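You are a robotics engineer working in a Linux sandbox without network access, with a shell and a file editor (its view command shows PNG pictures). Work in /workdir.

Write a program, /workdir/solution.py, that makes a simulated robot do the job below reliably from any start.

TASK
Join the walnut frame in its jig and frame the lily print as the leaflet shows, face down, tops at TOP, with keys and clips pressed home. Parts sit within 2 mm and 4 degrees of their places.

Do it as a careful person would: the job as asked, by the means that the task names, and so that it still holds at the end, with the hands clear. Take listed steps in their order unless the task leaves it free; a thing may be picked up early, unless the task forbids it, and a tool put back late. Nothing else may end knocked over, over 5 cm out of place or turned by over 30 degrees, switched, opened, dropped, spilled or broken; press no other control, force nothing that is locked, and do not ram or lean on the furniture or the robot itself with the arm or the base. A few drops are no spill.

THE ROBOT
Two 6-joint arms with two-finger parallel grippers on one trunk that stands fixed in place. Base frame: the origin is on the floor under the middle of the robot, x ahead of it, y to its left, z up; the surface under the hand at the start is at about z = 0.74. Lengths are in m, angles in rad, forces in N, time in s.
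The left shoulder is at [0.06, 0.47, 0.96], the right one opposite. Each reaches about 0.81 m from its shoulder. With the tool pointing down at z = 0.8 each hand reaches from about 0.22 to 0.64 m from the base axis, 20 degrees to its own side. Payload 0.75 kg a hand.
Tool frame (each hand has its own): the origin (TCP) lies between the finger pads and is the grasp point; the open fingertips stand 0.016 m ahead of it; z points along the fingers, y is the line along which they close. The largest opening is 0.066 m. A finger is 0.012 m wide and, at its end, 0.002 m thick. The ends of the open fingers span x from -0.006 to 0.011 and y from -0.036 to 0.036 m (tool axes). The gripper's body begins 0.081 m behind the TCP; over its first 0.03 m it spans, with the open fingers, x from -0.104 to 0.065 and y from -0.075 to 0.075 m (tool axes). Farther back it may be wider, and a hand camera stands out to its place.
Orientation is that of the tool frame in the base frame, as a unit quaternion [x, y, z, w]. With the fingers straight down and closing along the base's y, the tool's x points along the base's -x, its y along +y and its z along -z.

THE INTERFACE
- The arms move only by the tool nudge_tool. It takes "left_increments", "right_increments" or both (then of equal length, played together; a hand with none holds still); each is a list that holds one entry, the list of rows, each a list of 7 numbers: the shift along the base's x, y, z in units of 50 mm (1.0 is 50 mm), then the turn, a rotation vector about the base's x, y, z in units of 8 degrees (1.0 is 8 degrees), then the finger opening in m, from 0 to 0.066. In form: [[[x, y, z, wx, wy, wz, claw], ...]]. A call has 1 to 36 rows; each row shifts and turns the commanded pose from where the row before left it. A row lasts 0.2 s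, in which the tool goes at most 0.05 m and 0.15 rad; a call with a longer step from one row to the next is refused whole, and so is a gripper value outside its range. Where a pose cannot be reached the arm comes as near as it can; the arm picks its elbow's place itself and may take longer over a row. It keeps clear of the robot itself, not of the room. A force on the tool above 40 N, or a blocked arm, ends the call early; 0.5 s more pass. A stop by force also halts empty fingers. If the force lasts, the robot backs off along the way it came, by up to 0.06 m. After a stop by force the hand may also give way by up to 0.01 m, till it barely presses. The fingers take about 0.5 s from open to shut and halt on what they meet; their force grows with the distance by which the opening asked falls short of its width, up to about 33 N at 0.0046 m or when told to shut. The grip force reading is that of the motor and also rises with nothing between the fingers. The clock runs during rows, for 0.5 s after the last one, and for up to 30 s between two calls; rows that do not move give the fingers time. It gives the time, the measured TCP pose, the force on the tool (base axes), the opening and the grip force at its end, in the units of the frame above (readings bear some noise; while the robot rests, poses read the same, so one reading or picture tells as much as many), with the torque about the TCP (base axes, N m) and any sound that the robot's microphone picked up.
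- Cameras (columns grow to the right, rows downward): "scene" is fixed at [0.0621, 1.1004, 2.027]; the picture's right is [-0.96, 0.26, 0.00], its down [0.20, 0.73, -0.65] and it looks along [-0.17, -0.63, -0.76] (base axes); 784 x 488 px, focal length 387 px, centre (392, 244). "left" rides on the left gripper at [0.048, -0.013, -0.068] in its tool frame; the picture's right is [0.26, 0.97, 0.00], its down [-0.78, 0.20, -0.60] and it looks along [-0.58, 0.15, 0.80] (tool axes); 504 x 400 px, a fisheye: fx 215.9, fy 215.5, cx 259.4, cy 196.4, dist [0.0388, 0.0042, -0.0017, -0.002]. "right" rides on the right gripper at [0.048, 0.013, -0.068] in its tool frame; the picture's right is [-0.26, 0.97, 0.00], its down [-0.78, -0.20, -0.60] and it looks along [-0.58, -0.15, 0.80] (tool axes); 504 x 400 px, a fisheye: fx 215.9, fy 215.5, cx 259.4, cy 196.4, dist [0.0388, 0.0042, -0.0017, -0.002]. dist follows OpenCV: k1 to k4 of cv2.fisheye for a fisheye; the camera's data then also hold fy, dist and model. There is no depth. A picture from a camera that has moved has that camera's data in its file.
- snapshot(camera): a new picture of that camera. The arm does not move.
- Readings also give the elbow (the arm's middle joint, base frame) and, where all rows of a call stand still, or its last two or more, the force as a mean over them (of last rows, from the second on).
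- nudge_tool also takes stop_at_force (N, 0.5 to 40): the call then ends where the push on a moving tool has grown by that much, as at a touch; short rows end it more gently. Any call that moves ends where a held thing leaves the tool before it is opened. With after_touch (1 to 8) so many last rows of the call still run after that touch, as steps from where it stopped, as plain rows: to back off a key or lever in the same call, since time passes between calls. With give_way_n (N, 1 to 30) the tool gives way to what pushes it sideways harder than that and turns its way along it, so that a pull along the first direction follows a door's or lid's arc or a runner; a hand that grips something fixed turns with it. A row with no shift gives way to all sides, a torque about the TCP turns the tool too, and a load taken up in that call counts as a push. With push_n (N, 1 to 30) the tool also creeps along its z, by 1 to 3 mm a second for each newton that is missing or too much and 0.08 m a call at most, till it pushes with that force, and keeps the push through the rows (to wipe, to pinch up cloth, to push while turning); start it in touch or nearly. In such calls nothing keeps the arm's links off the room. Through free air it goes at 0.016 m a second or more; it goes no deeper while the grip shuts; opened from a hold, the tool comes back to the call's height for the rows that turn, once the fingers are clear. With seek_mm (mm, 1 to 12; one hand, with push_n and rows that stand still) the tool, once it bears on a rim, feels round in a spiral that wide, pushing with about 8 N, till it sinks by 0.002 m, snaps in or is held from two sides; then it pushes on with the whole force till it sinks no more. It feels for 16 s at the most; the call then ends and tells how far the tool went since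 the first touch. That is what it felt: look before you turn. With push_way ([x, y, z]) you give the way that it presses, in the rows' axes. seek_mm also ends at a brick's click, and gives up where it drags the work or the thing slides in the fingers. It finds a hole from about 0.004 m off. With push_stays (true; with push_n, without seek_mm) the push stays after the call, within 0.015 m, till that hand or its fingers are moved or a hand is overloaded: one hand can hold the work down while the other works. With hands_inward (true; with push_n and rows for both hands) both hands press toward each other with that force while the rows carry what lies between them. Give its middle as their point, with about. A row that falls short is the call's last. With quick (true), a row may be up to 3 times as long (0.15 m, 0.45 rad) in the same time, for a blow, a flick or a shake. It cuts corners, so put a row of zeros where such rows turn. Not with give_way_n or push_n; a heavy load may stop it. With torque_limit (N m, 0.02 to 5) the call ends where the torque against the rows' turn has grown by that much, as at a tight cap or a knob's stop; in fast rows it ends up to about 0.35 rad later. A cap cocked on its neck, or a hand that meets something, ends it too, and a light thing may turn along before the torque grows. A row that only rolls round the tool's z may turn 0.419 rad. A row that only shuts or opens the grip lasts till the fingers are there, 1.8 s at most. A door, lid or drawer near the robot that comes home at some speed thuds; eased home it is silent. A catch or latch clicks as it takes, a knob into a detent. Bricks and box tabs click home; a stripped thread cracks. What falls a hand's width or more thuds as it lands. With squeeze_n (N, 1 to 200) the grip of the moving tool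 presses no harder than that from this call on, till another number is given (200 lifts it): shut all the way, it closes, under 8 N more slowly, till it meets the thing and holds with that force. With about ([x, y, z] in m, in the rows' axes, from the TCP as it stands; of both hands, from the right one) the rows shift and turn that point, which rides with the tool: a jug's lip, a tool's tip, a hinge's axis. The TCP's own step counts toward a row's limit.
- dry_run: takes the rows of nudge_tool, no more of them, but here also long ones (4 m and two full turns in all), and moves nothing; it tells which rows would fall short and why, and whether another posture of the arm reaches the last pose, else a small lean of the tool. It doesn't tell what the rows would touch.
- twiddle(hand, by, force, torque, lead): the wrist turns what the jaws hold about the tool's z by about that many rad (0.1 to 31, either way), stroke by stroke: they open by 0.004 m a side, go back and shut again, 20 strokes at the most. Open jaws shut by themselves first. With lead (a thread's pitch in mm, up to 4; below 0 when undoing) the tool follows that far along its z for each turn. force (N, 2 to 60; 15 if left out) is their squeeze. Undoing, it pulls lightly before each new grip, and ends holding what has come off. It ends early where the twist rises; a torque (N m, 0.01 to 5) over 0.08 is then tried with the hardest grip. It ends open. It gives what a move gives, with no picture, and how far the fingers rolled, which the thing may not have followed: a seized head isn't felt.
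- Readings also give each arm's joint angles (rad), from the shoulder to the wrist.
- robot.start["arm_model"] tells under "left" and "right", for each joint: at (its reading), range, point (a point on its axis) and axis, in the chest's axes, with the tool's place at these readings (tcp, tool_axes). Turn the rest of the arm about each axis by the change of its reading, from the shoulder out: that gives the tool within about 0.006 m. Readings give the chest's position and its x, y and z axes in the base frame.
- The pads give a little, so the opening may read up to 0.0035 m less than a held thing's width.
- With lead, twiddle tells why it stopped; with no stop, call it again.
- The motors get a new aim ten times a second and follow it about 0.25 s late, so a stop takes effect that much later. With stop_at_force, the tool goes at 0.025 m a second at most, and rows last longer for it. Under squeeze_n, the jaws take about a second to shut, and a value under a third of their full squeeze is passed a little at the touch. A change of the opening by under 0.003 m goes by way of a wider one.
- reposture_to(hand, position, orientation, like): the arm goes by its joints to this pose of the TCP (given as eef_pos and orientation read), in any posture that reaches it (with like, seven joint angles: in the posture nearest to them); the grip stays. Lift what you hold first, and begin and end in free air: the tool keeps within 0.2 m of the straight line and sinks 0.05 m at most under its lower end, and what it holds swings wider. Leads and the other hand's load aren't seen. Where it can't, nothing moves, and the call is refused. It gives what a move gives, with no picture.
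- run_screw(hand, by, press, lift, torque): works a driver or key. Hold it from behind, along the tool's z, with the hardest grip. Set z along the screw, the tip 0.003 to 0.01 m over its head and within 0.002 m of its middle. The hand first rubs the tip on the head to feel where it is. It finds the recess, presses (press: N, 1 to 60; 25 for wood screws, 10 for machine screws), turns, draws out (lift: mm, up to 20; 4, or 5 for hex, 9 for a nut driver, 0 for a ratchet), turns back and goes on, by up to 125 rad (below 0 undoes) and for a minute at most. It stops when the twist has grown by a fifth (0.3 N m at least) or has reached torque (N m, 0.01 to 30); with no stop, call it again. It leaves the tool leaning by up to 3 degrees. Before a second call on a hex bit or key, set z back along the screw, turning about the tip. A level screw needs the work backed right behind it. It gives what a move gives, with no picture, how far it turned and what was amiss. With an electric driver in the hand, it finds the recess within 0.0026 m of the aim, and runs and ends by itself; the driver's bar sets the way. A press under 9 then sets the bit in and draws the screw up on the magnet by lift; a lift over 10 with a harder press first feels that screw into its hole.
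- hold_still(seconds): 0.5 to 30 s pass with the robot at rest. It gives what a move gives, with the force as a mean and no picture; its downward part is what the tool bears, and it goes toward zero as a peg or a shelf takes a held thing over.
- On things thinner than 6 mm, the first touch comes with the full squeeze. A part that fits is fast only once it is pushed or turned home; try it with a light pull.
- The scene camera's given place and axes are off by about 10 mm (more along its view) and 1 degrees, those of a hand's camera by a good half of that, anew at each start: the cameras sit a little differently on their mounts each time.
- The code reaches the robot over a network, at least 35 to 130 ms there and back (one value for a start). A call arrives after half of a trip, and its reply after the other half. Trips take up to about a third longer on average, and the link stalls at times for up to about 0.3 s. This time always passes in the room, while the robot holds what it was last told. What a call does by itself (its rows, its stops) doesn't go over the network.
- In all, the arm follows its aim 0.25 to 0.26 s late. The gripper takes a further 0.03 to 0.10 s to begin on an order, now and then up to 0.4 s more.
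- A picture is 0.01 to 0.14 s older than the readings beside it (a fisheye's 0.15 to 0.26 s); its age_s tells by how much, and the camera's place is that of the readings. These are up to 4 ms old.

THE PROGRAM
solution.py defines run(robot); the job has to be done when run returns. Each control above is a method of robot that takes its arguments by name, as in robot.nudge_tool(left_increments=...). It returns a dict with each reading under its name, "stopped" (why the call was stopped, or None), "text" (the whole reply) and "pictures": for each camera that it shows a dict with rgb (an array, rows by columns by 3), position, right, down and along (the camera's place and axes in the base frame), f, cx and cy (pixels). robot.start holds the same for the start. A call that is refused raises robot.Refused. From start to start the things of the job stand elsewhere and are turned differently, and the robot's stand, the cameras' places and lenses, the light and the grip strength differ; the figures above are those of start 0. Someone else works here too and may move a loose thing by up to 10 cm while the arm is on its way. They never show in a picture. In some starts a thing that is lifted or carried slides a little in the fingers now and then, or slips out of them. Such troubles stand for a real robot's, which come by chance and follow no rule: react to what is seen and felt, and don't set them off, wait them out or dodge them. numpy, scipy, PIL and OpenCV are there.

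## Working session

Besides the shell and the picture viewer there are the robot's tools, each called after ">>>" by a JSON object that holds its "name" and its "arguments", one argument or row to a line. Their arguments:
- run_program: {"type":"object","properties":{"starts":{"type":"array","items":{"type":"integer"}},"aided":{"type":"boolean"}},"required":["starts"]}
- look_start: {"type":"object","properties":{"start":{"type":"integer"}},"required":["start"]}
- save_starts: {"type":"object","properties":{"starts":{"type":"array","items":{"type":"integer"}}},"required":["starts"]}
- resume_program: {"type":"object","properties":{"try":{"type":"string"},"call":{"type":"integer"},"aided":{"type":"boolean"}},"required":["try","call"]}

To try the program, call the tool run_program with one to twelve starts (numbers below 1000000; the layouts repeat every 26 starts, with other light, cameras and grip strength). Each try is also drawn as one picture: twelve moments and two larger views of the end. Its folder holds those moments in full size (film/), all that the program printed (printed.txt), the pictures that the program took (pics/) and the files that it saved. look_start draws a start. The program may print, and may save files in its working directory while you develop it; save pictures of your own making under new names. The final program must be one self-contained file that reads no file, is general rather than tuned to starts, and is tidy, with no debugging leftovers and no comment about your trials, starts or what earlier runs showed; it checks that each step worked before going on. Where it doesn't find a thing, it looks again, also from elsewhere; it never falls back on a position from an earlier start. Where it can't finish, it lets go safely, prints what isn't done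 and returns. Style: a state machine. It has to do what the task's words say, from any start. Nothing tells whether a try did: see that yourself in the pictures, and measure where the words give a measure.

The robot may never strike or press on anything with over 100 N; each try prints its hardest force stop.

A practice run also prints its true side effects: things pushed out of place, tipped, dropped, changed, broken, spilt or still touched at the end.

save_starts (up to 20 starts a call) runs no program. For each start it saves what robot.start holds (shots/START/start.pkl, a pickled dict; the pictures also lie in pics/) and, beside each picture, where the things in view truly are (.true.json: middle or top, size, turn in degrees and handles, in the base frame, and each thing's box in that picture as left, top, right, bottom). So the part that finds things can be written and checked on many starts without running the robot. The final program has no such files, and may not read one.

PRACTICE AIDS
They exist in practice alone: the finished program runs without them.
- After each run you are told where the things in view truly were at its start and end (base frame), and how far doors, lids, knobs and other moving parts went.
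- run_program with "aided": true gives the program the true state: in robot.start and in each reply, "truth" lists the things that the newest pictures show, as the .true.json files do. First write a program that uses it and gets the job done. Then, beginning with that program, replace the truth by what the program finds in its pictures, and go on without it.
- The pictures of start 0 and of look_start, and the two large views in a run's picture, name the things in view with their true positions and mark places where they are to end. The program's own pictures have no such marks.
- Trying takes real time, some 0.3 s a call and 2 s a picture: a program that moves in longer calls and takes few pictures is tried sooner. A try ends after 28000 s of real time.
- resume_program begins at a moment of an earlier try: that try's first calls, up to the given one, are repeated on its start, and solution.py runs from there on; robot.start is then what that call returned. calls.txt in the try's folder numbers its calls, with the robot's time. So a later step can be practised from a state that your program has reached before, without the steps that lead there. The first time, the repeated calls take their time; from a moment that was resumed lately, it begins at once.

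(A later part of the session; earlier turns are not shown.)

```bash
cd /workdir; cat src/e_plan.py src/d_arm.py
```

```text
# ---------------------------------------------------------------- planning

DOWN = np.diag([-1.0, 1.0, -1.0])


def separation(a, A, b, B, limit):
    """About how far two shapes at poses A and B are apart, up to a limit."""
    if norm(apply(A, a.middle) - apply(B, b.middle)) > a.radius + b.radius + limit:
        return limit
    T = inv(B) @ A
    corners = apply(T, a.vertices)
    if (corners.min(axis=0) > b.high + limit).any() or (corners.max(axis=0) < b.low - limit).any():
        return limit
    return min(b.distance(apply(T, a.skin), limit), a.distance(apply(inv(T), b.skin), limit))


def hand_at(T, opening, load):
    """The bodies that make up a hand with its load."""
    fingers = [Body(FINGERS[side], T @ pose(Y * side * opening / 2)) for side in (1, -1)]
    return fingers + [Body(PALM, T)] + ([Body(load.shape, T @ load.pose)] if load else [])


def clearance(T, opening, obstacles, load=None, limit=0.02):
    """The room that a hand at pose T, with its load, has to the bench and the obstacles."""
    room = limit
    for shape, at in hand_at(T, opening, load):
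        margin = 6 * MM * (shape is PALM)
        room = min(room, apply(at, shape.vertices)[:, 2].min() - TABLE - margin)
        for other in obstacles:
            if room < 0:
                return room
            room = min(room, separation(shape, at, *other, room + margin) - margin)
    return room


def forearm_room(arm, joints, obstacles):
    """The room that an arm has to the obstacles between its elbow and its wrist, up to 5 mm."""
    forearm = np.linspace(*arm.model.frames(joints)[1][2:4], 12)
    return min(other.shape.distance(apply(inv(other.pose), forearm), 0.05) for other in obstacles) - 0.045


def viewpoint(arm, target, distance, lean, swing=0, roll=0):
    """The tool pose that shows the target just beside the fingertips.

    The tool leans away from the shoulder, is swung about the target and rolled about itself (degrees)."""
    out = target - arm.model.shoulder
    R = turn(Z, np.degrees(np.arctan2(out[1], out[0])) + swing) @ turn(Y, -lean) @ DOWN @ turn(Z, roll)
    return pose(target - R @ (arm.mount[:3, 3] + distance * unit((-0.2, 0, 1))), R)


def raised(arm, T, height):
    """Joint angles for the pose lifted to a height, drawn toward the shoulder as far as need be."""
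    inward = unit((arm.model.shoulder - T[:3, 3]) * (1, 1, 0))
    for share, back in product((1, 0.6), (0, 0.03, 0.06, 0.1, 0.15)):
        q = arm.joints_for(shifted(T, Z * share * max(height - T[2, 3], 0) + back * inward))
        if q is not None:
            return q
    return arm.joints


def routes(arm, goal):
    """Lists of joint angles to pass through on the way to the goal, the simplest first."""
    start = arm.tool
    top = max(start[2, 3], goal[2, 3])
    yield []
    for lift in (0, 0.04, 0.09, 0.15, 0.22):
        yield [raised(arm, T, top + lift) for T in (start, goal)]
    chance = np.random.default_rng(0)
    for number in range(80):
        height = chance.uniform(top, max(top, TABLE + 0.4))
        ends = [raised(arm, shifted(T, -T[:3, 2] * chance.uniform(0, 0.1) - T[:3, 3] * chance.uniform(0, (0.1, 0.2, 0))), height)
                for T in (start, goal)]
        if number % 2:
            ends = [q + chance.normal((0, -0.2, 0, 0, 0, 0), (0.1, 0.1, 0.1, 0.05, 0.05, 0))
                    for q in (arm.joints, arm.joints_for(goal))]
        middle = np.mean(ends, axis=0) + chance.normal((0, -0.3, 0.3, 0, 0, 0), (0.2, 0.15, 0.15, 0.2, 0.15, 0))
        if all(arm.joints_for(arm.tool_at(q)) is not None for q in (middle, *ends)):
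            yield [ends[0], middle, ends[1]]


def route(arm, goal, obstacles, load=None):
    """A dense, rounded path of joint angles to the goal that keeps clear of the obstacles."""
    end, start = arm.joints_for(goal), arm.tool
    if end is None or forearm_room(arm, end, obstacles) < -0.01:
        return None
    tightest = min(forearm_room(arm, q, obstacles) for q in (arm.joints, end)) - 5 * MM
    opening = max(arm.opening, arm.width)
    ends = [(T, clearance(T, opening, obstacles, load)) for T in (start, goal)]

    def free(q):
        T = arm.tool_at(q)
        needed = min([0.016] + [room + 0.25 * gap(T, at)[0] for at, room in ends]) - 2 * MM
        return (clearance(T, opening, obstacles, load, max(needed, 0) + MM) >= needed
                and forearm_room(arm, q, obstacles) > tightest)

    for stops in routes(arm, goal):
        stops = [arm.joints, *stops, end]
        path = np.vstack([np.linspace(a, b, int(norm((b - a) * (0.55, 0.55, 0.3, 0.25, 0.25, 0.1)) / 0.008) + 2)
                          for a, b in zip(stops, stops[1:])])
        for _ in range(8):
            path[1:-1] = (path[:-2] + path[1:-1] + path[2:]) / 3
        if all(free(q) for first in (4, 0, 2, 6) for q in path[first:-1:8]):
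            return path
    return None


Grasp = namedtuple("Grasp", "tool width cost")                         # the tool's pose in the part's frame
Move = namedtuple("Move", "cost arm grasp approach opening target")    # approach: that pose before the fingers shut


def pinches(closing, width, tilts, tip, straight=-Z, cost=0):
    """Grasps that close along one of a part's axes; tip gives the fingertips' place (mm) for the tool's axes."""
    turns = [turn(closing, tilt) @ tool_axes(straight, sign * closing) for sign in (1, -1) for tilt in tilts]
    return [Grasp(pose(np.multiply(tip(R), MM) - R @ TIP, R), width * MM, cost) for R in turns]


def tip_above(height, x=0.0, y=0.0):
    """Puts the fingertips' lowest corner at a height."""
    return lambda R: (x, y, height + 4.85 * abs(R[2, 0]))


FITTING_GRASPS = {
    **{shape: pinches(Z, 2 * shape.high[2] / MM, range(-50, 51, 10), lambda R: (-62, 0, 0), X) for shape in SHEETS},
    RAIL: (pinches(Y, 34, range(-42, 43, 6), tip_above(7.8))
           + pinches(Y, 27, range(-24, 25, 6), tip_above(17, 0, -3.5), cost=4)),
    KEY: pinches(X, 18, range(-42, 43, 6), tip_above(-0.5)) + pinches(X, 18, range(-18, 19, 6), tip_above(3.7), cost=1),
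    CLIP: (pinches(Y, 7.4, range(-42, 43, 6), tip_above(4.6, 0.8))
           + pinches(X, 13.1, range(-42, 43, 6), tip_above(3.8, 0.8), cost=0.8)),
}
TURNING_GRASPS = {
    RAIL: (pinches(Z, 24, range(-24, 25, 6), lambda R: (0, 2 + 4.85 * abs(R[1, 0]), 12), straight=-Y)
           + pinches(Z, 24, range(-24, 25, 6), lambda R: (0, -7 - 4.85 * abs(R[1, 0]), 12), straight=Y)),
    KEY: (pinches(X, 18, range(0, 360, 9), lambda R: -R[:, 2])
          + pinches(Y, 12, range(-18, 19, 6), tip_above(-5), cost=2)
          + pinches(Z, 16, range(0, 360, 9), lambda R: R[:, 2], straight=X)),
    CLIP: (pinches(X, 13.1, (-58, -54, -50, 50, 54, 58), lambda R: (0.8, -R[1, 2], 7))
           + pinches(X, 30.7, range(90, 271, 9), lambda R: (8.45, 0, 1) + 3 * R[:, 2])
           + pinches(Z, 2.1, (70, 80, 90, 100, -70, -80, -90, -100), lambda R: (16, 0, 1) + R[:, 2], straight=-X, cost=2)),
}
RIB_GRASPS = [grasp for y in (0, -20, 20, -40, 40)
              for grasp in pinches(X, 20, range(-30, 31, 10), tip_above(18, SLOTS[0], y), cost=abs(y) / 80)]


def backed(T, distance):
    return shifted(T, -distance * T[:3, 2])


def effort(arm, T):
    """How awkward it is to work at a pose: infinite out of reach."""
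    strain = arm.strain(T) if T[2, 2] < -0.45 else np.inf
    return strain + strain ** 4 / 4 + (angle(T[:3, 2], -Z) / 40) ** 2


def best_opening(T, width, plays, obstacles):
    """The most room that the fingers can have as they come at a part and shut, and the opening that gives it."""
    room, opening = -1, 0
    for play in plays:
        if room < play:
            here = min(clearance(backed(T, back), width + 2 * play, obstacles, limit=play) for back in (0, 0.015))
            room, opening = max((room, opening), (round(here, 4), width + 2 * play))
    return min(room, clearance(T, width, obstacles, limit=8 * MM)) if room > 0 else room, opening


def pickups(arms, part, grasps, obstacles):
    """The ways to take hold of a part, as moves that lack a target.

    Where reach or room is short the fingers meet the part askew, and it aligns itself as they shut."""
    sheet, leaning = part.shape in SHEETS, part.shape is RAIL and 8 < angle(part.pose[:3, 2], Z) < 60
    skews = (0, 4, -4, 8, -8, 11, -11, 14, -14) if sheet else (0, 8, -8, 14, -14) if leaning else (0,)
    for arm, grasp in product(arms, grasps):
        approaches = [(turned_about(grasp.tool, apply(grasp.tool, TIP), turn(grasp.tool[:3, 0], skew)), grasp.cost + (skew / 6) ** 2)
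                      for skew in skews]
        for cost, approach in sorted(((effort(arm, part.pose @ at) + extra, at) for at, extra in approaches
                                      if part.pose[2, :3] @ at[:3, 2] < -0.45
                                      and arm.strain(shifted(part.pose @ at, 0.04 * Z)) < 1.7), key=lambda pair: pair[0]):
            T = part.pose @ approach
            if (cost < np.inf and forearm_room(arm, arm.joints_for(T), obstacles) > 0
                    and arm.straight([backed(T, 0.035), T, shifted(T, 0.04 * Z)])):
                room, opening = best_opening(T, grasp.width, np.array([16, 12] if sheet else [8, 5, 3, 2]) * MM, obstacles)
                if room > 0.3 * MM:
                    yield Move(cost + 2 * MM / room, arm, grasp, approach, opening, None)
                    break


def moves(pickups, targets, obstacles):
    """The ways to bring a part to one of the targets, the easiest first."""
    options = [move._replace(cost=move.cost + target.cost + 1.5 * effort(move.arm, target.pose @ move.grasp.tool), target=target)
               for move in pickups for target in targets]
    for move in sorted((move for move in options if move.cost < np.inf), key=lambda move: move.cost):
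        T = move.target.pose @ move.grasp.tool
        if (clearance(T, move.grasp.width + 6 * MM, obstacles, limit=MM) > 0.3 * MM
                and move.arm.straight([shifted(T, 0.05 * Z), T, backed(T, 0.03)])
                and forearm_room(move.arm, move.arm.joints_for(T), obstacles) > 0):
            yield move


# -------------------------------------------------------------------- arms

class Setback(Exception):
    """A step did not work out; it may be tried again."""


class Arm:
    """One arm and its camera. Poses are true ones, joint angles are as the motors read them."""

    GIVE = np.array([14, 2.8, 2.1, 8, 6, 20]) * 1e-3         # rad by which a joint yields to 1 N m
    FRICTION = np.array([2, 6, 3, 2.5, 3, 2.5]) * 1e-3       # rad by which a joint trails its aim
    BINDING = np.array([0, 1.25, 1.5, 0, 0, 0]) * 1e-3       # and so much more per N m
    STICKING = np.array([1.6, 1.1, 1, 0.8, 0.8, 0.8])        # times that lead start a joint from rest
    ROW_TIME, ROW_SHIFT, ROW_TURN = 0.2, 0.048, 8.3

    def __init__(self, robot, hand):
        self.robot, self.hand = robot, hand
        self.model = Kinematics(hand, robot.start)
        self.side = -self.model.side
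        self.offsets, self.flex, self.base = np.zeros(6), np.zeros(6), pose()
        self.cast, self.snaps = np.zeros(3, np.float32), 0
        self.take(robot.start)
        self.opening = WIDE_OPEN
        picture = robot.start["pictures"][hand]
        self.lens = Lens(picture)
        self.mount = inv(self.model.forward(self.joints)) @ pose(picture["position"],
                                                                 tool_axes(picture["along"], picture["down"]))
        self.aim = self.model.forward(self.at_ease(self.joints))

    def take(self, reply):
        self.reply = reply
        self.listen(reply)
        self.width = reply[self.hand + "_grip_width"]
        self.force = np.array(reply.get(self.hand + "_mean force", reply[self.hand + "_contact_force"]))
        # The tool's position reads more finely than the joints do.
        coarse = np.delete(reply[self.hand + "_joint angles"], 2)
        missing = reply[self.hand + "_eef_pos"] - self.model.forward(coarse)[:3, 3]
        J = self.model.jacobian(coarse)[:3]
        self.joints = coarse + J.T @ np.linalg.solve(J @ J.T + 0.002 * np.eye(3), missing)

    def listen(self, reply):
        self.snaps += any("heard" in line and ("snap" in line or "click" in line) for line in reply["text"].split("\n"))

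    @property
    def tool(self):
        return self.tool_at(self.joints)

    def tool_at(self, joints):
        return self.base @ self.model.forward(joints + self.offsets + self.flex * self.model.loads(joints))

    def joints_for(self, T):
        """Joint angles for a tool pose; None where the arm cannot work in it."""
        true = self.model.inverse(inv(self.base) @ T)
        if true is None:
            return None
        q = true - self.offsets
        q = q - self.flex * self.model.loads(q)
        within = (q > self.model.limits[:, 0] + 0.05) & (q < self.model.limits[:, 1] - 0.05)
        return q if within.all() and q[2] > 0.42 and q[4] > 0.3 else None

    def strain(self, T):
        """How awkward a pose is: 0 in the middle of the arm's range, 1 near its end."""
        q = self.joints_for(T)
        if q is None:
            return np.inf
        room = np.minimum(q - self.model.limits[:, 0], self.model.limits[:, 1] - q).min()
        return max((1.05 - q[2]) / 0.45, (0.8 - q[4]) / 0.35, (0.5 - room) / 0.32, 0) ** 2

    def at_ease(self, joints):
        """The aim at which the joints rest at these angles without straining against friction."""
        return joints - self.GIVE * self.model.loads(joints)

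    def friction(self, joints):
        return self.FRICTION + self.BINDING * np.abs(self.model.loads(joints))

    def play(self, aims):
        """Sends the tool's aim through these poses, a row or more for each."""
        rows = []
        for aim in aims:
            distance, degrees = gap(self.aim, aim)
            count = int(max(distance / self.ROW_SHIFT, degrees / self.ROW_TURN)) + 1
            step = difference(aim, self.aim) / count / np.repeat([0.05, np.radians(8)], 3)
            rows += [step.tolist() + [float(self.opening)]] * count
            self.aim = aim
        for first in range(0, len(rows), 36):
            self.take(self.robot.nudge_tool(**{self.hand + "_increments": [rows[first:first + 36]]}))
            if self.reply["stopped"] or "stopped in row" in self.reply["text"] or "out of reach" in self.reply["text"]:
                self.aim = self.model.forward(self.at_ease(self.joints))
                raise Setback("the %s arm was stopped on its way" % self.hand)

    def relax(self):
        """Takes the strain out of the joints."""
        self.play([self.model.forward(self.at_ease(self.joints))])

    def reset_aim(self):
        """In free air: tells the arm its aim outright, after calls that have moved it by themselves."""
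        self.aim = self.model.forward(self.at_ease(self.joints))
        self.take(self.robot.reposture_to(hand=self.hand, position=self.aim[:3, 3].tolist(),
                                          orientation=Rotation.from_matrix(self.aim[:3, :3]).as_quat().tolist(),
                                          like=np.insert(self.joints, 2, 0).tolist()))

    def follow(self, path, speed):
        """Runs along a dense list of joint angles, leading each joint by what its friction takes."""
        path = np.array(path)
        poses = [self.model.forward(q) for q in path]
        steps = np.array([gap(a, b) for a, b in zip(poses, poses[1:])])
        turns = np.maximum(np.radians(steps[:, 1]), 0.7 * np.abs(np.diff(path, axis=0)).max(axis=1))
        clock = np.r_[0, np.cumsum(np.maximum(steps[:, 0] / speed, turns / min(0.65, 6 * speed)) + 1e-9)]
        count = int(clock[-1] / self.ROW_TIME) + 3
        pace = np.minimum(np.minimum(np.arange(count) + 1, (count - np.arange(count) - 0.5) * 0.8), 2)
        times = np.cumsum(pace) / pace.sum() * clock[-1]
        lead, last, aims = np.zeros(6), path[0], []
        for q in np.array([np.interp(times, clock, joint) for joint in path.T]).T:
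            lead, last = np.clip(lead + (q - last) / 0.002, -1, 1), q
            aims.append(self.model.forward(self.at_ease(q) + lead * self.friction(q)))
        self.play(aims + [aims[-1], self.model.forward(self.at_ease(path[-1]))])

    def straight(self, poses):
        """Joint angles along straight lines through the poses; None where the arm cannot follow."""
        path = [self.joints_for(poses[0])]
        for A, B in zip(poses, poses[1:]):
            distance, degrees = gap(A, B)
            count = int(max(distance / 0.01, degrees / 4)) + 1
            path += [self.joints_for(between(A, B, (n + 1) / count)) for n in range(count)]
        path = path[1:] if path[0] is None else path
        if any(q is None for q in path) or np.abs(np.diff(path, axis=0)).max(initial=0) > 0.6:
            return None
        return path

    def line(self, *poses, speed=0.06):
        path = self.straight([self.tool, *poses])
        if path is None:
            raise Setback("the %s arm cannot reach that far" % self.hand)
        self.follow([self.joints] + path, speed)

    def rise(self, height):
        """Lifts the tool, drawing it toward the shoulder where the reach is short."""
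        inward = unit((self.model.shoulder - self.tool[:3, 3]) * (1, 1, 0))
        stops = [shifted(self.tool, height * (Z + slant * inward)) for slant in (0, 0.3, 1)]
        self.line(next((T for T in stops if self.straight([self.tool, T])), stops[0]))

    def lead(self, goal):
        """What has to be added to the aim for the joints to get to the goal despite their friction."""
        return self.STICKING * self.friction(goal) * np.clip((goal - self.joints) / 0.0015, -1, 1)

    def jog(self, T, trim, press=0):
        """Takes a small step to pose T, bearing down with a force on the way; the trim is added to the aim."""
        goal = self.joints_for(T)
        if goal is not None:
            ease = self.at_ease(goal)
            driven = ease + self.lead(goal) - press * self.GIVE * self.model.jacobian(goal)[2]
            self.play([shifted(self.model.forward(q), trim) for q in (driven, driven, ease)])

    def settle(self, T, across=0.7 * MM, up=1.5 * MM, point=TIP):
        """Works a point of the tool onto its place at pose T, in small corrections."""
        trim = np.zeros(3)
        for attempt in range(7):
            error = apply(T, point) - apply(self.tool, point)
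            if max(norm(error[:2]) / across, abs(error[2]) / up) < 1 + 0.1 * attempt:
                break
            trim = np.clip(trim + 0.35 * error * (attempt > 0), -3 * MM, 3 * MM)
            self.jog(T, trim)

    def push(self, T, force, way=-Z, stride=4 * MM):
        """Advances along a way to pose T against a resistance of up to about a force; gives the distance left."""
        strain, left = 0, (T - self.tool)[:3, 3] @ way
        for step in range(25):
            before, wished = left, max(left - stride, 0)
            goal = self.joints_for(shifted(T, -wished * way))
            if goal is None or left < 0.7 * MM:
                break
            levers = way @ self.model.jacobian(goal)[:3]
            aim = self.model.forward(self.at_ease(goal) + self.lead(goal) + strain * self.GIVE * levers)
            self.play([between(self.aim, aim, 0.7), aim])
            left = (T - self.tool)[:3, 3] @ way
            strain = np.clip(strain + (left - wished) / (self.GIVE @ levers ** 2), 0, force)
            if step and strain == force and before - left < MM:
                break
        return left

    def feel_in(self, T, offsets, depth):
        """Dabs lightly at one offset from pose T after another; tells whether the tool sank to within a depth of T."""
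        trim = np.zeros(3)

        def step(offset, up, press):
            height = (self.tool - T)[2, 3]
            aim = shifted(T, (*offset, height + up))
            self.jog(aim, trim, press)
            trim[:2] = np.clip(trim[:2] + 0.25 * (aim - self.tool)[:2, 3], -1.5 * MM, 1.5 * MM)
            return height - (self.tool - T)[2, 3]

        for number, offset in enumerate(offsets):
            if number:
                step(offset, 1.5 * MM, 0)
            stalls = 0
            while stalls < 3:
                stalls += step(offset, -2 * MM, 0.5 + 1.2 * stalls) < 0.7 * MM
                if (self.tool - T)[2, 3] < depth:
                    return True
        return False

    def drag(self, by):
        """Shifts the tool against a resistance, each step making up for what the last one fell short."""
        start, count = self.tool[:3, 3], int(norm(by) / 0.02) + 1
        for share in [*np.arange(1, count + 1) / count, 1]:
            step = start + share * by - self.tool[:3, 3]
            self.play([shifted(self.aim, step * n / 4) for n in (1, 2, 3, 4)])

    def set_opening(self, opening):
        self.opening = opening
        self.play([self.aim] * (int(abs(opening - self.width) / 0.03) + 1))

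    def look(self):
        reply = self.robot.snapshot(camera=self.hand)
        self.listen(reply)
        return View(reply["pictures"][self.hand]["rgb"], self)


class Calibration:
    """Finds by how much an arm's readings are off, from sightings of slabs that lie flat on the bench."""

    SPREAD = np.r_[[0.03] * 3, [0.07] * 3,                     # joint offsets
                   1e-6, 0.0015, 0.002, 0.008, 0.008, 1e-6,    # bending under the links' weight
                   0.005, 0.005, 0.003, 0.006, 0.006, 1e-6]    # pose of the shoulder

    def __init__(self, arm, views):
        self.arm = arm
        self.mount, certainty = fit_mount(views, arm.mount)
        arm.mount = self.mount
        self.prior = block_diag(np.diag(1 / self.SPREAD ** 2), certainty)
        self.values = np.zeros(24)
        self.sightings, self.places = [], []

    def add(self, view, fit, place):
        """Notes a fit of slab number `place`, or of a new slab if that is None, and returns its number."""
        if place is None:
            place = len(self.places)
            self.places.append(flat(*fit.pose[:2, 3], TABLE, heading(fit.pose)))
        shake = self.twists(np.eye(3), view.camera[:3, 3], fit.pose[:3, 3]) * spread(0.5, 0.5, 0.1, 0.1)
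        self.sightings.append((view.joints, inv(view.camera) @ fit.pose, place,
                               np.linalg.inv(2 * fit.covariance + shake @ shake.T)))
        return place

    @staticmethod
    def twists(axes, origin, point):
        """How a pose at the point moves with shifts along, and turns about, axes through the origin."""
        return np.block([[axes, np.cross(axes.T, point - origin).T], [np.zeros_like(axes), axes]])

    def motion(self, joints, point):
        """How a pose that rides with the camera moves with each calibration value."""
        arm, loads = self.arm, self.arm.model.loads(joints)
        tool, origins, axes = arm.model.frames(joints + arm.offsets + arm.flex * loads)
        by_joint = np.vstack([np.cross(axes, point - origins).T, axes.T])
        return np.hstack([by_joint, by_joint * loads, self.twists(np.eye(3), arm.model.shoulder, point),
                          self.twists(tool[:3, :3], (tool @ arm.mount)[:3, 3], point)])

    def solve(self):
        arm, size = self.arm, 24 + 3 * len(self.places)
        for robust in (1e4, 200, 30, 30):
            H, g = np.eye(size), np.zeros(size)
            H[:24, :24], g[:24] = self.prior, self.prior @ self.values
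            self.misfits = []
            for joints, seen, place, information in self.sightings:
                tool = arm.tool_at(joints)
                slab = tool @ arm.mount @ seen
                error = difference(slab, self.places[place])
                J = np.zeros((6, size))
                J[:, :24] = self.motion(joints, slab[:3, 3])
                J[[0, 1, 5], 24 + 3 * place + np.arange(3)] = -1
                self.misfits.append(error @ information @ error)
                weighted = J.T @ information / (1 + self.misfits[-1] / robust)
                H, g = H + weighted @ J, g + weighted @ error
                # The fingertips lie within some millimetres of where they are read.
                J = self.motion(joints, tool[:3, 3])[:3, :18]
                weighted = J.T / (0.004 ** 2 * len(self.sightings))
                H[:18, :18] += weighted @ J
                g[:18] += weighted @ (tool - arm.model.forward(joints))[:3, 3]
            step = -np.linalg.solve(H, g)
            self.values += step[:24]
            self.places = [nudged(T, np.r_[by[:2], 0, 0, 0, by[2]]) for T, by in zip(self.places, step[24:].reshape(-1, 3))]
            arm.offsets, arm.flex = self.values[:6].copy(), self.values[6:12].copy()
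            arm.base = nudged(pose(arm.model.shoulder), self.values[12:18]) @ pose(-arm.model.shoulder)
            arm.mount = nudged(self.mount, self.values[18:])
```

```bash
cd /workdir; cat src/f_find.py; cat sf.py; cat exp/devlog.py | head -150
```

```text
# ---------------------------------------------------------- finding things

def rings(*radii):
    """Level shifts to all sides, by these radii in mm."""
    return [(x, y, 0, 0, 0, 0) for radius in radii for x, y in arc(0, 0, radius * MM, range(0, 360, 60 if radius < 8 else 45))]


def refit(shape, guess, views, freedom, hiders=(), good=0.5, nudges=rings(5, 10), **options):
    """A fit that is begun anew from beside the guess for as long as it is not good."""
    best = None
    for by in np.vstack([np.zeros(6), nudges]):
        fit = Fit(shape, nudged(guess, by), views, freedom, (7, 5, 4, 3, 2, 1.5, 1.5), hiders, shape.tint, **options)
        best = fit if best is None or fit.score > best.score + 0.02 else best
        if best.score > good:
            break
    return best


def patches(view, tint, level, least=25):
    """The patches of a tint that cover some mm2 at a height, as (place, mask)."""
    mask = (view.tint(tint) * view.clear > 0.5).astype(np.uint8)
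    cores = cv2.morphologyEx(mask, cv2.MORPH_OPEN, np.ones((3, 3), np.uint8))
    count, labels = cv2.connectedComponents(grown(cores, 2).astype(np.uint8))
    found = []
    for label in range(1, count):
        patch = (labels == label) & (mask > 0)
        place = view.on_level(view.lens.grid[patch].mean(axis=0), level)
        area = patch.sum() * (norm(place - view.camera[:3, 3]) / view.lens.focal[0] / MM) ** 2
        if least < area < 2000:
            found.append((place, patch))
    return found


def crossing(eyes, rays, guess):
    """The point nearest to some rays; the guess settles what they leave open."""
    across = [np.eye(3) - np.outer(ray, ray) for ray in rays] + [0.003 * np.eye(3)]
    return np.linalg.solve(sum(across), sum(A @ point for A, point in zip(across, [*eyes, guess])))


def all_turns(directions=160, rolls=24):
    heights = (np.arange(directions) + 0.5) / directions * 2 - 1
    return Rotation.from_euler("ZYZ", [(2.39996 * n, np.arccos(height), (roll + n * 0.38) * 2 * np.pi / rolls)
                                       for n, height in enumerate(heights) for roll in range(rolls)]).as_matrix()


TURNS = all_turns()


def likeness(shape, turns, view, patch, middle, cell=1.5 * MM, size=32):
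    """How well the shape's silhouette, in each of some orientations, matches a patch."""
    sight = tool_axes(middle - view.camera[:3, 3], view.camera[:3, 1])[:, :2]
    centre = view.camera[:3, 3] + view.rays(view.lens.grid[patch].mean(axis=0)) * norm(middle - view.camera[:3, 3])
    steps = (np.arange(size) + 0.5 - size / 2) * cell
    grid = np.stack(np.meshgrid(steps, steps, indexing="ij"), axis=-1).reshape(-1, 2)
    seen = sample(patch.astype(np.float32), view.pixels(centre + grid @ sight.T))
    spots = shape.surface.astype(np.float32) @ (turns.transpose(0, 2, 1) @ sight / cell).astype(np.float32)
    spots -= spots.mean(axis=1, keepdims=True)
    for _ in range(2):
        cells = np.clip(spots + size / 2, 0, size - 1).astype(np.int16)
        drawn = np.zeros((len(turns), size * size), np.float32)
        np.put_along_axis(drawn, cells[..., 0] * size + cells[..., 1], 1, axis=1)
        area = drawn.sum(axis=1)
        spots -= (drawn @ grid / cell / area[:, None])[:, None].astype(np.float32)
    shared = drawn @ seen
    return shared / (area + seen.sum() - shared)


def find_small_part(shape, views, near, hiders=()):
    """Fits of a key or clip that lies in any orientation near a point, the best first."""
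    sights = []
    for view in views:
        off = [(angle(place - view.camera[:3, 3], near - view.camera[:3, 3]), patch)
               for place, patch in patches(view, shape.tint, near[2])]
        degrees, patch = min(off, key=lambda pair: pair[0], default=(90, None))
        if np.radians(degrees) * norm(near - view.camera[:3, 3]) < 0.02:
            sights.append((view, patch))
    if len(sights) < min(2, len(views)):
        return []
    views = [view for view, _ in sights]
    middle = crossing([view.camera[:3, 3] for view in views],
                      [view.rays(view.lens.grid[patch].mean(axis=0)) for view, patch in sights], near)
    merits = np.concatenate([sum(likeness(shape, turns, view, patch, middle) for view, patch in sights)
                             for turns in np.array_split(TURNS, 16)])
    fits = []
    for _ in range(12):
        R = TURNS[merits.argmax()]
        merits[np.einsum("nij,ij->n", TURNS, R) > 1 + 2 * np.cos(np.radians(30))] = 0
        fit = Fit(shape, pose(middle - R @ shape.surface.mean(axis=0), R), views, spread(4, 4, 15, 15),
                  (4, 4, 3, 2, 2, 1.5, 1.5), hiders, shape.tint)
        fit.likeness = np.mean([likeness(shape, fit.pose[None, :3, :3], view, patch, middle) for view, patch in sights])
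        fits.append(fit)
    return sorted(fits, key=lambda fit: -fit.score - fit.likeness)


def fit_rail(guess, views):
    """A rail's fit; it may lie either way round, lean to either side, or have been tipped over."""
    def sunk(T):
        return max(TABLE - apply(T, RAIL.vertices)[:, 2].min(), 0)

    def merit(fit):
        return fit.score + 0.05 * fit.pose[2, 2] - 15 * max(sunk(fit.pose) - 6 * MM, 0)

    found = []
    for rolls in ((0, -18, 18), (-90, 90, 180)):
        starts = [guess @ pose(RAIL.middle, turn(Z, spin) @ turn(X, roll)) @ pose(-RAIL.middle)
                  for spin in (0, 180) for roll in rolls]
        fits = [Fit(RAIL, shifted(T, sunk(T) * Z), views, spread(10, 10, 10, 5), (6, 4, 3, 2), tint=RAIL.tint, slack=MM)
                for T in starts]
        found += [Fit(RAIL, fit.pose, views, spread(10, 10, 10, 5), (3, 2, 1.5, 1.5), tint=RAIL.tint, slack=MM)
                  for fit in sorted(fits, key=merit)[-3:]]
        best = max(found, key=merit)
        if best.score < 0.3 or merit(best) > 0.7:
            break
    return best


def find_rails(views, middle, taken):
    """The rails that lie on the bench around a point, apart from where the taken bodies are."""
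    chart = Chart([*middle[:2], TABLE + 0.024], 0.42, 0.004)
    walnut = np.maximum(chart.lay(views, RAIL.tint), 0) * ~chart.under(taken, 0.02)

    def pattern(x, y):
        out = np.maximum(np.abs(x) - 0.095, np.abs(y) - 0.017)
        inside, around = out <= 0, np.abs(out - 0.009) < 0.005
        return inside / inside.sum() - 0.6 * around / around.sum()

    fits = [fit_rail(T @ pose(-RAIL.middle), views)
            for merit, T in chart.search(walnut, pattern, 0.115, np.arange(-90, 90, 3), 7, (0.12, 0.028)) if merit > 0.15]
    rails = []
    for fit in sorted(fits, key=lambda fit: -fit.score * fit.support):
        rail = Body(RAIL, fit.pose)
        if fit.score > 0.45 and all(RAIL.distance(apply(inv(other.pose), [rail.middle]), 0.02) > 8 * MM
                                    for other in rails + taken if other.shape is RAIL):
            rails.append(rail)
    return rails


def find_jig(view, middle):
    """The jig's fit in one view; the camera's colour cast is taken from it."""
    chart = Chart([*middle[:2], TABLE + 0.016], 0.5, 0.007)
    around = chart.points[25:-25, 25:-25].reshape(-1, 3)
    view.set_cast(np.median(sample(view.logs, view.pixels(around[view.sees(around)])), axis=0) + (0.125, 0, 0))
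    fits = []
    for _, T in chart.search(chart.lay([view], "wood"), rim_pattern(0.27, 0.27, 0.03, 0.02), 0.23,
                             np.arange(-45, 45, 5), 3, 0.08):
        T = shifted(T, -0.016 * Z)
        view.set_cast(view.colour(JIG, T))
        fits.append(refit(JIG, align_slab(view, JIG, T), [view], spread(20, 20, 5, 5), good=0.62,
                          nudges=rings(7, 14, 22)))
    fit = max(fits, key=lambda fit: fit.score * min(fit.count / 300, 1) - 0.4 * norm(fit.pose[:3, 3] - middle))
    view.set_cast(view.colour(JIG, fit.pose))
    return fit


def top_side(views, jig):
    """The jig's pose turned so that its -x side is the one with the red word TOP."""
    label = np.array(list(product(np.arange(-130, -112), np.arange(-25, 26), [17.4]))) * MM

    def redness(T):
        points = apply(T, label)
        logs = np.vstack([sample(view.logs, view.pixels(points[view.sees(points, [(JIG, T)])])) for view in views])
        return np.percentile(logs @ (1, -1.7, 0.7), 80)

    return max((jig @ flat(0, 0, 0, degrees) for degrees in (0, 90, 180, 270)), key=redness)


def bench_edge(views, jig):
    """The x at which the bench ends between the jig and the robot."""
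    chart = Chart(jig[:3, 3], 0.36, 0.003)
    rows = chart.points[:, 0, 0] < jig[0, 3] - 0.15
    strip = chart.lay(views, "bench")[rows][:, np.abs(chart.points[0, :, 1] - jig[1, 3]) < 0.15]
    return chart.points[np.cumsum(strip.mean(axis=1) - 0.1).argmin(), 0, 0]


def find_board(shape, views, middle, taken, hiders=()):
    """The fit of a pale board around a point; hiders are given in the board's frame."""
    chart = Chart([*middle[:2], TABLE + 0.011], 0.42, 0.007)
    wood = np.where(chart.under(taken), -0.5, chart.lay(views, "wood"))
    found = chart.search(wood, rim_pattern(*(shape.high - shape.low)[:2], 0.03, 0.02), 0.23, np.arange(-45, 45, 5), 2, 0.03)
    return max((refit(shape, T, views, spread(20, 5, 2, 5), [(other, T @ at) for other, at in hiders])
                for T in (shifted(T, -0.011 * Z) for _, T in found)), key=lambda fit: fit.score)


def find_spots(shape, views, allowed):
    """Rough places of the keys or clips that the views show, the surest first."""
    level = TABLE + 0.02
    sights = [(view, place) for view in views for place, _ in patches(view, shape.tint, level, 50) if allowed(place)]
    eyes = np.array([view.camera[:3, 3] for view, _ in sights]).reshape(-1, 3)
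    rays = unit(np.array([place for _, place in sights]).reshape(-1, 3) - eyes)
    unused, spots = np.ones(len(sights), bool), []
    points = np.array([eye + ray * (TABLE + height - eye[2]) / ray[2]
                       for eye, ray in zip(eyes, rays) for height in np.arange(0.005, 0.055, 0.005)])
    while unused.any():
        misses = np.linalg.norm(np.cross(points[:, None] - eyes, rays), axis=2)
        votes = np.maximum(1 - (misses / 0.012) ** 2, 0) * unused
        best = votes.sum(axis=1).argmax()
        agreeing = votes[best] > 0
        if agreeing.sum() >= 2:
            spots.append(crossing(eyes[agreeing], rays[agreeing], points[best]))
        unused &= ~agreeing
    return spots
from off import *
# usage: sf.py run scale cols fit[+fit]... (v12 = bare view; suffix z = zoom)
def fits(run):
    f=open(glob.glob(f'runs/{run}')[0]+'/fits.pkl','rb');L=[]
    while 1:
        try: L.append(pickle.load(f))
        except Exception: return L
if __name__=='__main__':
    run=sys.argv[1];L=load(run);F=fits(run);sc=float(sys.argv[2]);ims=[];size=(int(504*sc),int(400*sc))
    for a in sys.argv[4:]:
        if '_' in a: run=a;L=load(run);F=fits(run);continue
        z=1+a.count('z');a=a.replace('z','')
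        if a[0]=='v': v=view(L[int(a[1:])]);ims.append(draw(v,[],sc*z,size,apply(v.tool,TIP),text=a) if z>1 else draw(v,[],sc,text=a)[:size[1],:size[0]]);continue
        fs=[F[int(i)] for i in a.split('+')];v=view(L[fs[0]['views'][-1]]);B=[(globals()[f['shape']] if f['shape'] else SOCKETS[KEY if f['pose'][2,3]<.776 else CLIP],f['pose']) for f in fs]
        ims.append(draw(v,B,sc*z,size if z>1 else None,text=a)[:size[1],:size[0]])
    grid(ims,int(sys.argv[3]))


import pickle, time, traceback, sys, os, glob
np.set_printoptions(precision=2,suppress=True,linewidth=200)
LOG=open('log.txt','w');VIEWS=open('views.pkl','wb');FITS=open('fits.pkl','wb');STATE=dict(n=0,t=0,truth={},calls=0,f=0)
NAMES={globals()[n]:n for n in 'FRAME JIG RAIL KEY CLIP BOARD TRAY PANE PRINT BACK TRUNK LEAFLET_ZONE WALL UNEXPLORED'.split()}
ALLSEATS=RAIL_SEATS+KEY_SEATS+SHEET_SEATS+CLIP_SEATS
def note(*a):
    print('%4.0f c%d v%d'%(STATE['t'],STATE['calls'],STATE['n']-1),*[round(float(x),2) if isinstance(x,(float,np.floating)) else x for x in a],file=LOG,flush=True)
def _look(s):
    r=s.robot.snapshot(camera=s.hand);s.listen(r);rgb=r['pictures'][s.hand]['rgb'];STATE['truth']=r.get('truth');STATE['n']+=1;STATE['calls']+=1
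    pickle.dump(dict(hand=s.hand,png=cv2.imencode('.png',rgb)[1],joints=s.joints,width=s.width,offsets=s.offsets,flex=s.flex,base=s.base,mount=s.mount,cast=s.cast,truth=r.get('truth'),t=STATE['t'],tag=sys._getframe(1).f_code.co_name,lens=(s.lens.focal,s.lens.centre,s.lens.terms)),VIEWS);VIEWS.flush()
    v=View(rgb,s);v.n=STATE['n']-1;return v
Arm.look=_look
_take=Arm.take
def _t(s,r):
    new=hasattr(s,'reply');_take(s,r);STATE['t']=r['time'];STATE['calls']+=new;x='; '.join(l for l in r['text'].split('\n') if l and not l.startswith(('left_','right_','chest','time:')) and 'joints allow a turn' not in l)
    if (x or r['stopped']) and new: note('TEXT',r['stopped'],x[:400])
Arm.take=_t
def P(T): return '(%.1f %.1f %.1f y%.1f t%.1f)'%(*(T[:3,3]*1e3),heading(T),angle(T[:3,2],Z))
def D(A,B):
    d=difference(A,B);return '[%.1f %.1f %.1f|%.1f %.1f %.1f]'%(*d[:3]*1e3,*np.degrees(d[3:]))
def logfit(who,shape,guess,views,f,hiders=()):
    pickle.dump(dict(who=who,shape=NAMES.get(shape),guess=guess,views=[getattr(v,'n',-1) for v in views],pose=f.pose,score=f.score,hiders=[(NAMES.get(s),T) for s,T in hiders]),FITS);FITS.flush()
    if who not in('calibrate','find_jig','<genexpr>','find_rails'): note('  f%d'%STATE['f'],who,NAMES.get(shape),f.score,f.count,D(f.pose,guess))
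    STATE['f']+=1
_refit=refit
def refit(shape,guess,views,fr,hiders=(),**k):
    f=_refit(shape,guess,views,fr,hiders,**k);logfit(sys._getframe(1).f_code.co_name,shape,guess,views,f,hiders);return f
_fsp=find_small_part
def find_small_part(shape,views,near,*a,**k):
    F=_fsp(shape,views,near,*a,**k)
    if F: logfit('small',shape,pose(near),views,F[0]);note('   ',P(F[0].pose),[(round(f.score,2),round(float(f.likeness),2),round(angle(f.pose[:3,2],F[0].pose[:3,2]))) for f in F[:4]])
    return F
_fr=fit_rail
def fit_rail(guess,views,*a,**k):
    f=_fr(guess,views,*a,**k);logfit(sys._getframe(1).f_code.co_name,RAIL,guess,views,f);return f
_fi=Fit.__init__
def _fit(s,shape,guess,views,sp,re,hiders=(),*a,**k):
    _fi(s,shape,guess,views,sp,re,hiders,*a,**k);w=sys._getframe(1).f_code.co_name
    if w.startswith(('check',)): logfit(w,shape,guess,views,s,hiders)
Fit.__init__=_fit
_settle=Arm.settle
def _s(s,T,across=.7*MM,up=1.5*MM,point=TIP):
    c=STATE['calls'];_settle(s,T,across,up,point);e=(apply(s.tool,point)-apply(T,point))*1e3
    print('settle',STATE['calls']-c,e.round(1),file=RES,flush=True)
    if STATE['calls']-c>5: note('  settle',STATE['calls']-c,e.round(1))
Arm.settle=_s
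_follow=Arm.follow
RES=open('res.txt','w')
def _f(s,path,speed):
    _follow(s,path,speed);print(STATE['calls'],s.hand[0],sys._getframe(1).f_code.co_name,sys._getframe(2).f_code.co_name,((s.joints-path[-1])*1e3).round(),((s.model.forward(s.joints)-s.model.forward(path[-1]))[:3,3]*1e3).round(1),file=RES,flush=True)
Arm.follow=_f
_play=Arm.play
PL=open('plays.pkl','wb')
def _pl(s,aims,**k):
    q=s.joints;a0=s.aim
    try: _play(s,aims,**k)
    finally:
        if sys._getframe(1).f_code.co_name=='push': l=sys._getframe(1).f_locals;print('push',STATE['calls'],D(s.tool,l['T']),'%.1f'%l['strain'],s.force,file=RES,flush=True)
        if sys._getframe(2).f_code.co_name=='step': l=sys._getframe(3).f_locals;print('feel',STATE['calls'],D(s.tool,l['T']),np.round(np.array(l['offset'])*1e3,1),s.force,file=RES,flush=True)
        r=s.reply;pickle.dump(dict(hand=s.hand,q0=q,q=s.joints,aims=[s.model.inverse(T) for T in [a0]+aims],F=r[s.hand+'_contact_force'],M=r[s.hand+'_ft_torque'],who=[sys._getframe(i).f_code.co_name for i in(1,2)],k=k,c=STATE['calls'],tag=STATE.get('tag')),PL);PL.flush()
Arm.play=_pl
_plan=Job.plan
def _p(s,part,*a):
    t=time.process_time();m=_plan(s,part,*a)
    if not m: note('NOPLAN',NAMES[part.shape],P(part.pose));STATE['np']=STATE.get('np',0)+1;save(s,'n%d'%STATE['np']);return m
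    note('PLAN',NAMES[part.shape],P(part.pose),m.arm.hand,'cost',m.cost,'w %.0f/%.0f'%(m.grasp.width*1e3,m.opening*1e3),'lean %.0f>%.0f'%tuple(angle((T@m.grasp.tool)[:3,2],-Z) for T in(part.pose,m.target.pose)),'seat',ALLSEATS.index(m.target.seat) if m.target.seat else P(m.target.pose),'%.1fs'%(time.process_time()-t));return m
Job.plan=_p
_so=Arm.set_opening
def _o(s,o,**k):
    _so(s,o,**k)
    if o==0: note('  grip',s.width*1e3)
Arm.set_opening=_o
def truth(*words):
    t=STATE['truth'] or []
    t=t.get('things',t) if isinstance(t,dict) else t
    return [x for x in t if any(w in str(x) for w in words)]
def save(job,name):
    B=lambda b:b and (NAMES[b.shape],b.pose)
    pickle.dump(dict(arms=[{k:getattr(a,k) for k in('offsets','flex','base','mount','cast','opening','aim','joints')} for a in job.arms],jig=job.jig.pose,home=job.home,edge=job.edge,fix=[B(b) for b in job.fixtures],boards=[B(b) for b in job.boards.values()],loose=[B(b) for b in job.loose],fitted={ALLSEATS.index(s):T for s,T in job.fitted.items()},loads=[B(job.loads[a]) for a in job.arms],drawn=job.board_drawn,t=STATE['t'],calls=STATE['calls'],start=STATE['start']),open('ck_%s.pkl'%name,'wb'));note('CHECKPOINT',name,STATE['calls'])
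def make(robot,cls):
    if robot.start['time']==0:
        STATE['start']=os.path.abspath('start.pkl');pickle.dump(robot.start,open('start.pkl','wb'));return cls(robot),False
    now=robot.start;C=[pickle.load(open(f,'rb')) for f in glob.glob('/workdir/runs/*_%s/ck_[0-9]*.pkl'%os.getcwd().split('_')[-1])]
    c=min(C,key=lambda c:abs(c['t']-now['time'])*.01+sum(norm(a['joints']-np.delete(now[h+'_joint angles'],2)) for a,h in zip(c['arms'],HANDS)))
    class R:
        start=pickle.load(open(c['start'],'rb'))
        def __getattr__(s,k): return getattr(robot,k)
    job=cls(R());B=lambda b:b and Body(globals()[b[0]],b[1])
    for a,d,l in zip(job.arms,c['arms'],c['loads']): a.__dict__.update(d);a.take(now);job.loads[a]=B(l)
    job.jig=Body(JIG,c['jig']);job.home=c['home'];job.edge=c['edge'];job.fixtures=[B(b) for b in c['fix']];job.boards={B(b).shape:B(b) for b in c['boards']};job.loose=[B(b) for b in c['loose']];job.fitted={ALLSEATS[i]:T for i,T in c['fitted'].items()};job.unexplored=[];job.board_drawn=c.get('drawn')
    STATE.update(calls=c['calls'],start=c['start']);note('RESUMED',c['t'],now['time']);return job,True
```

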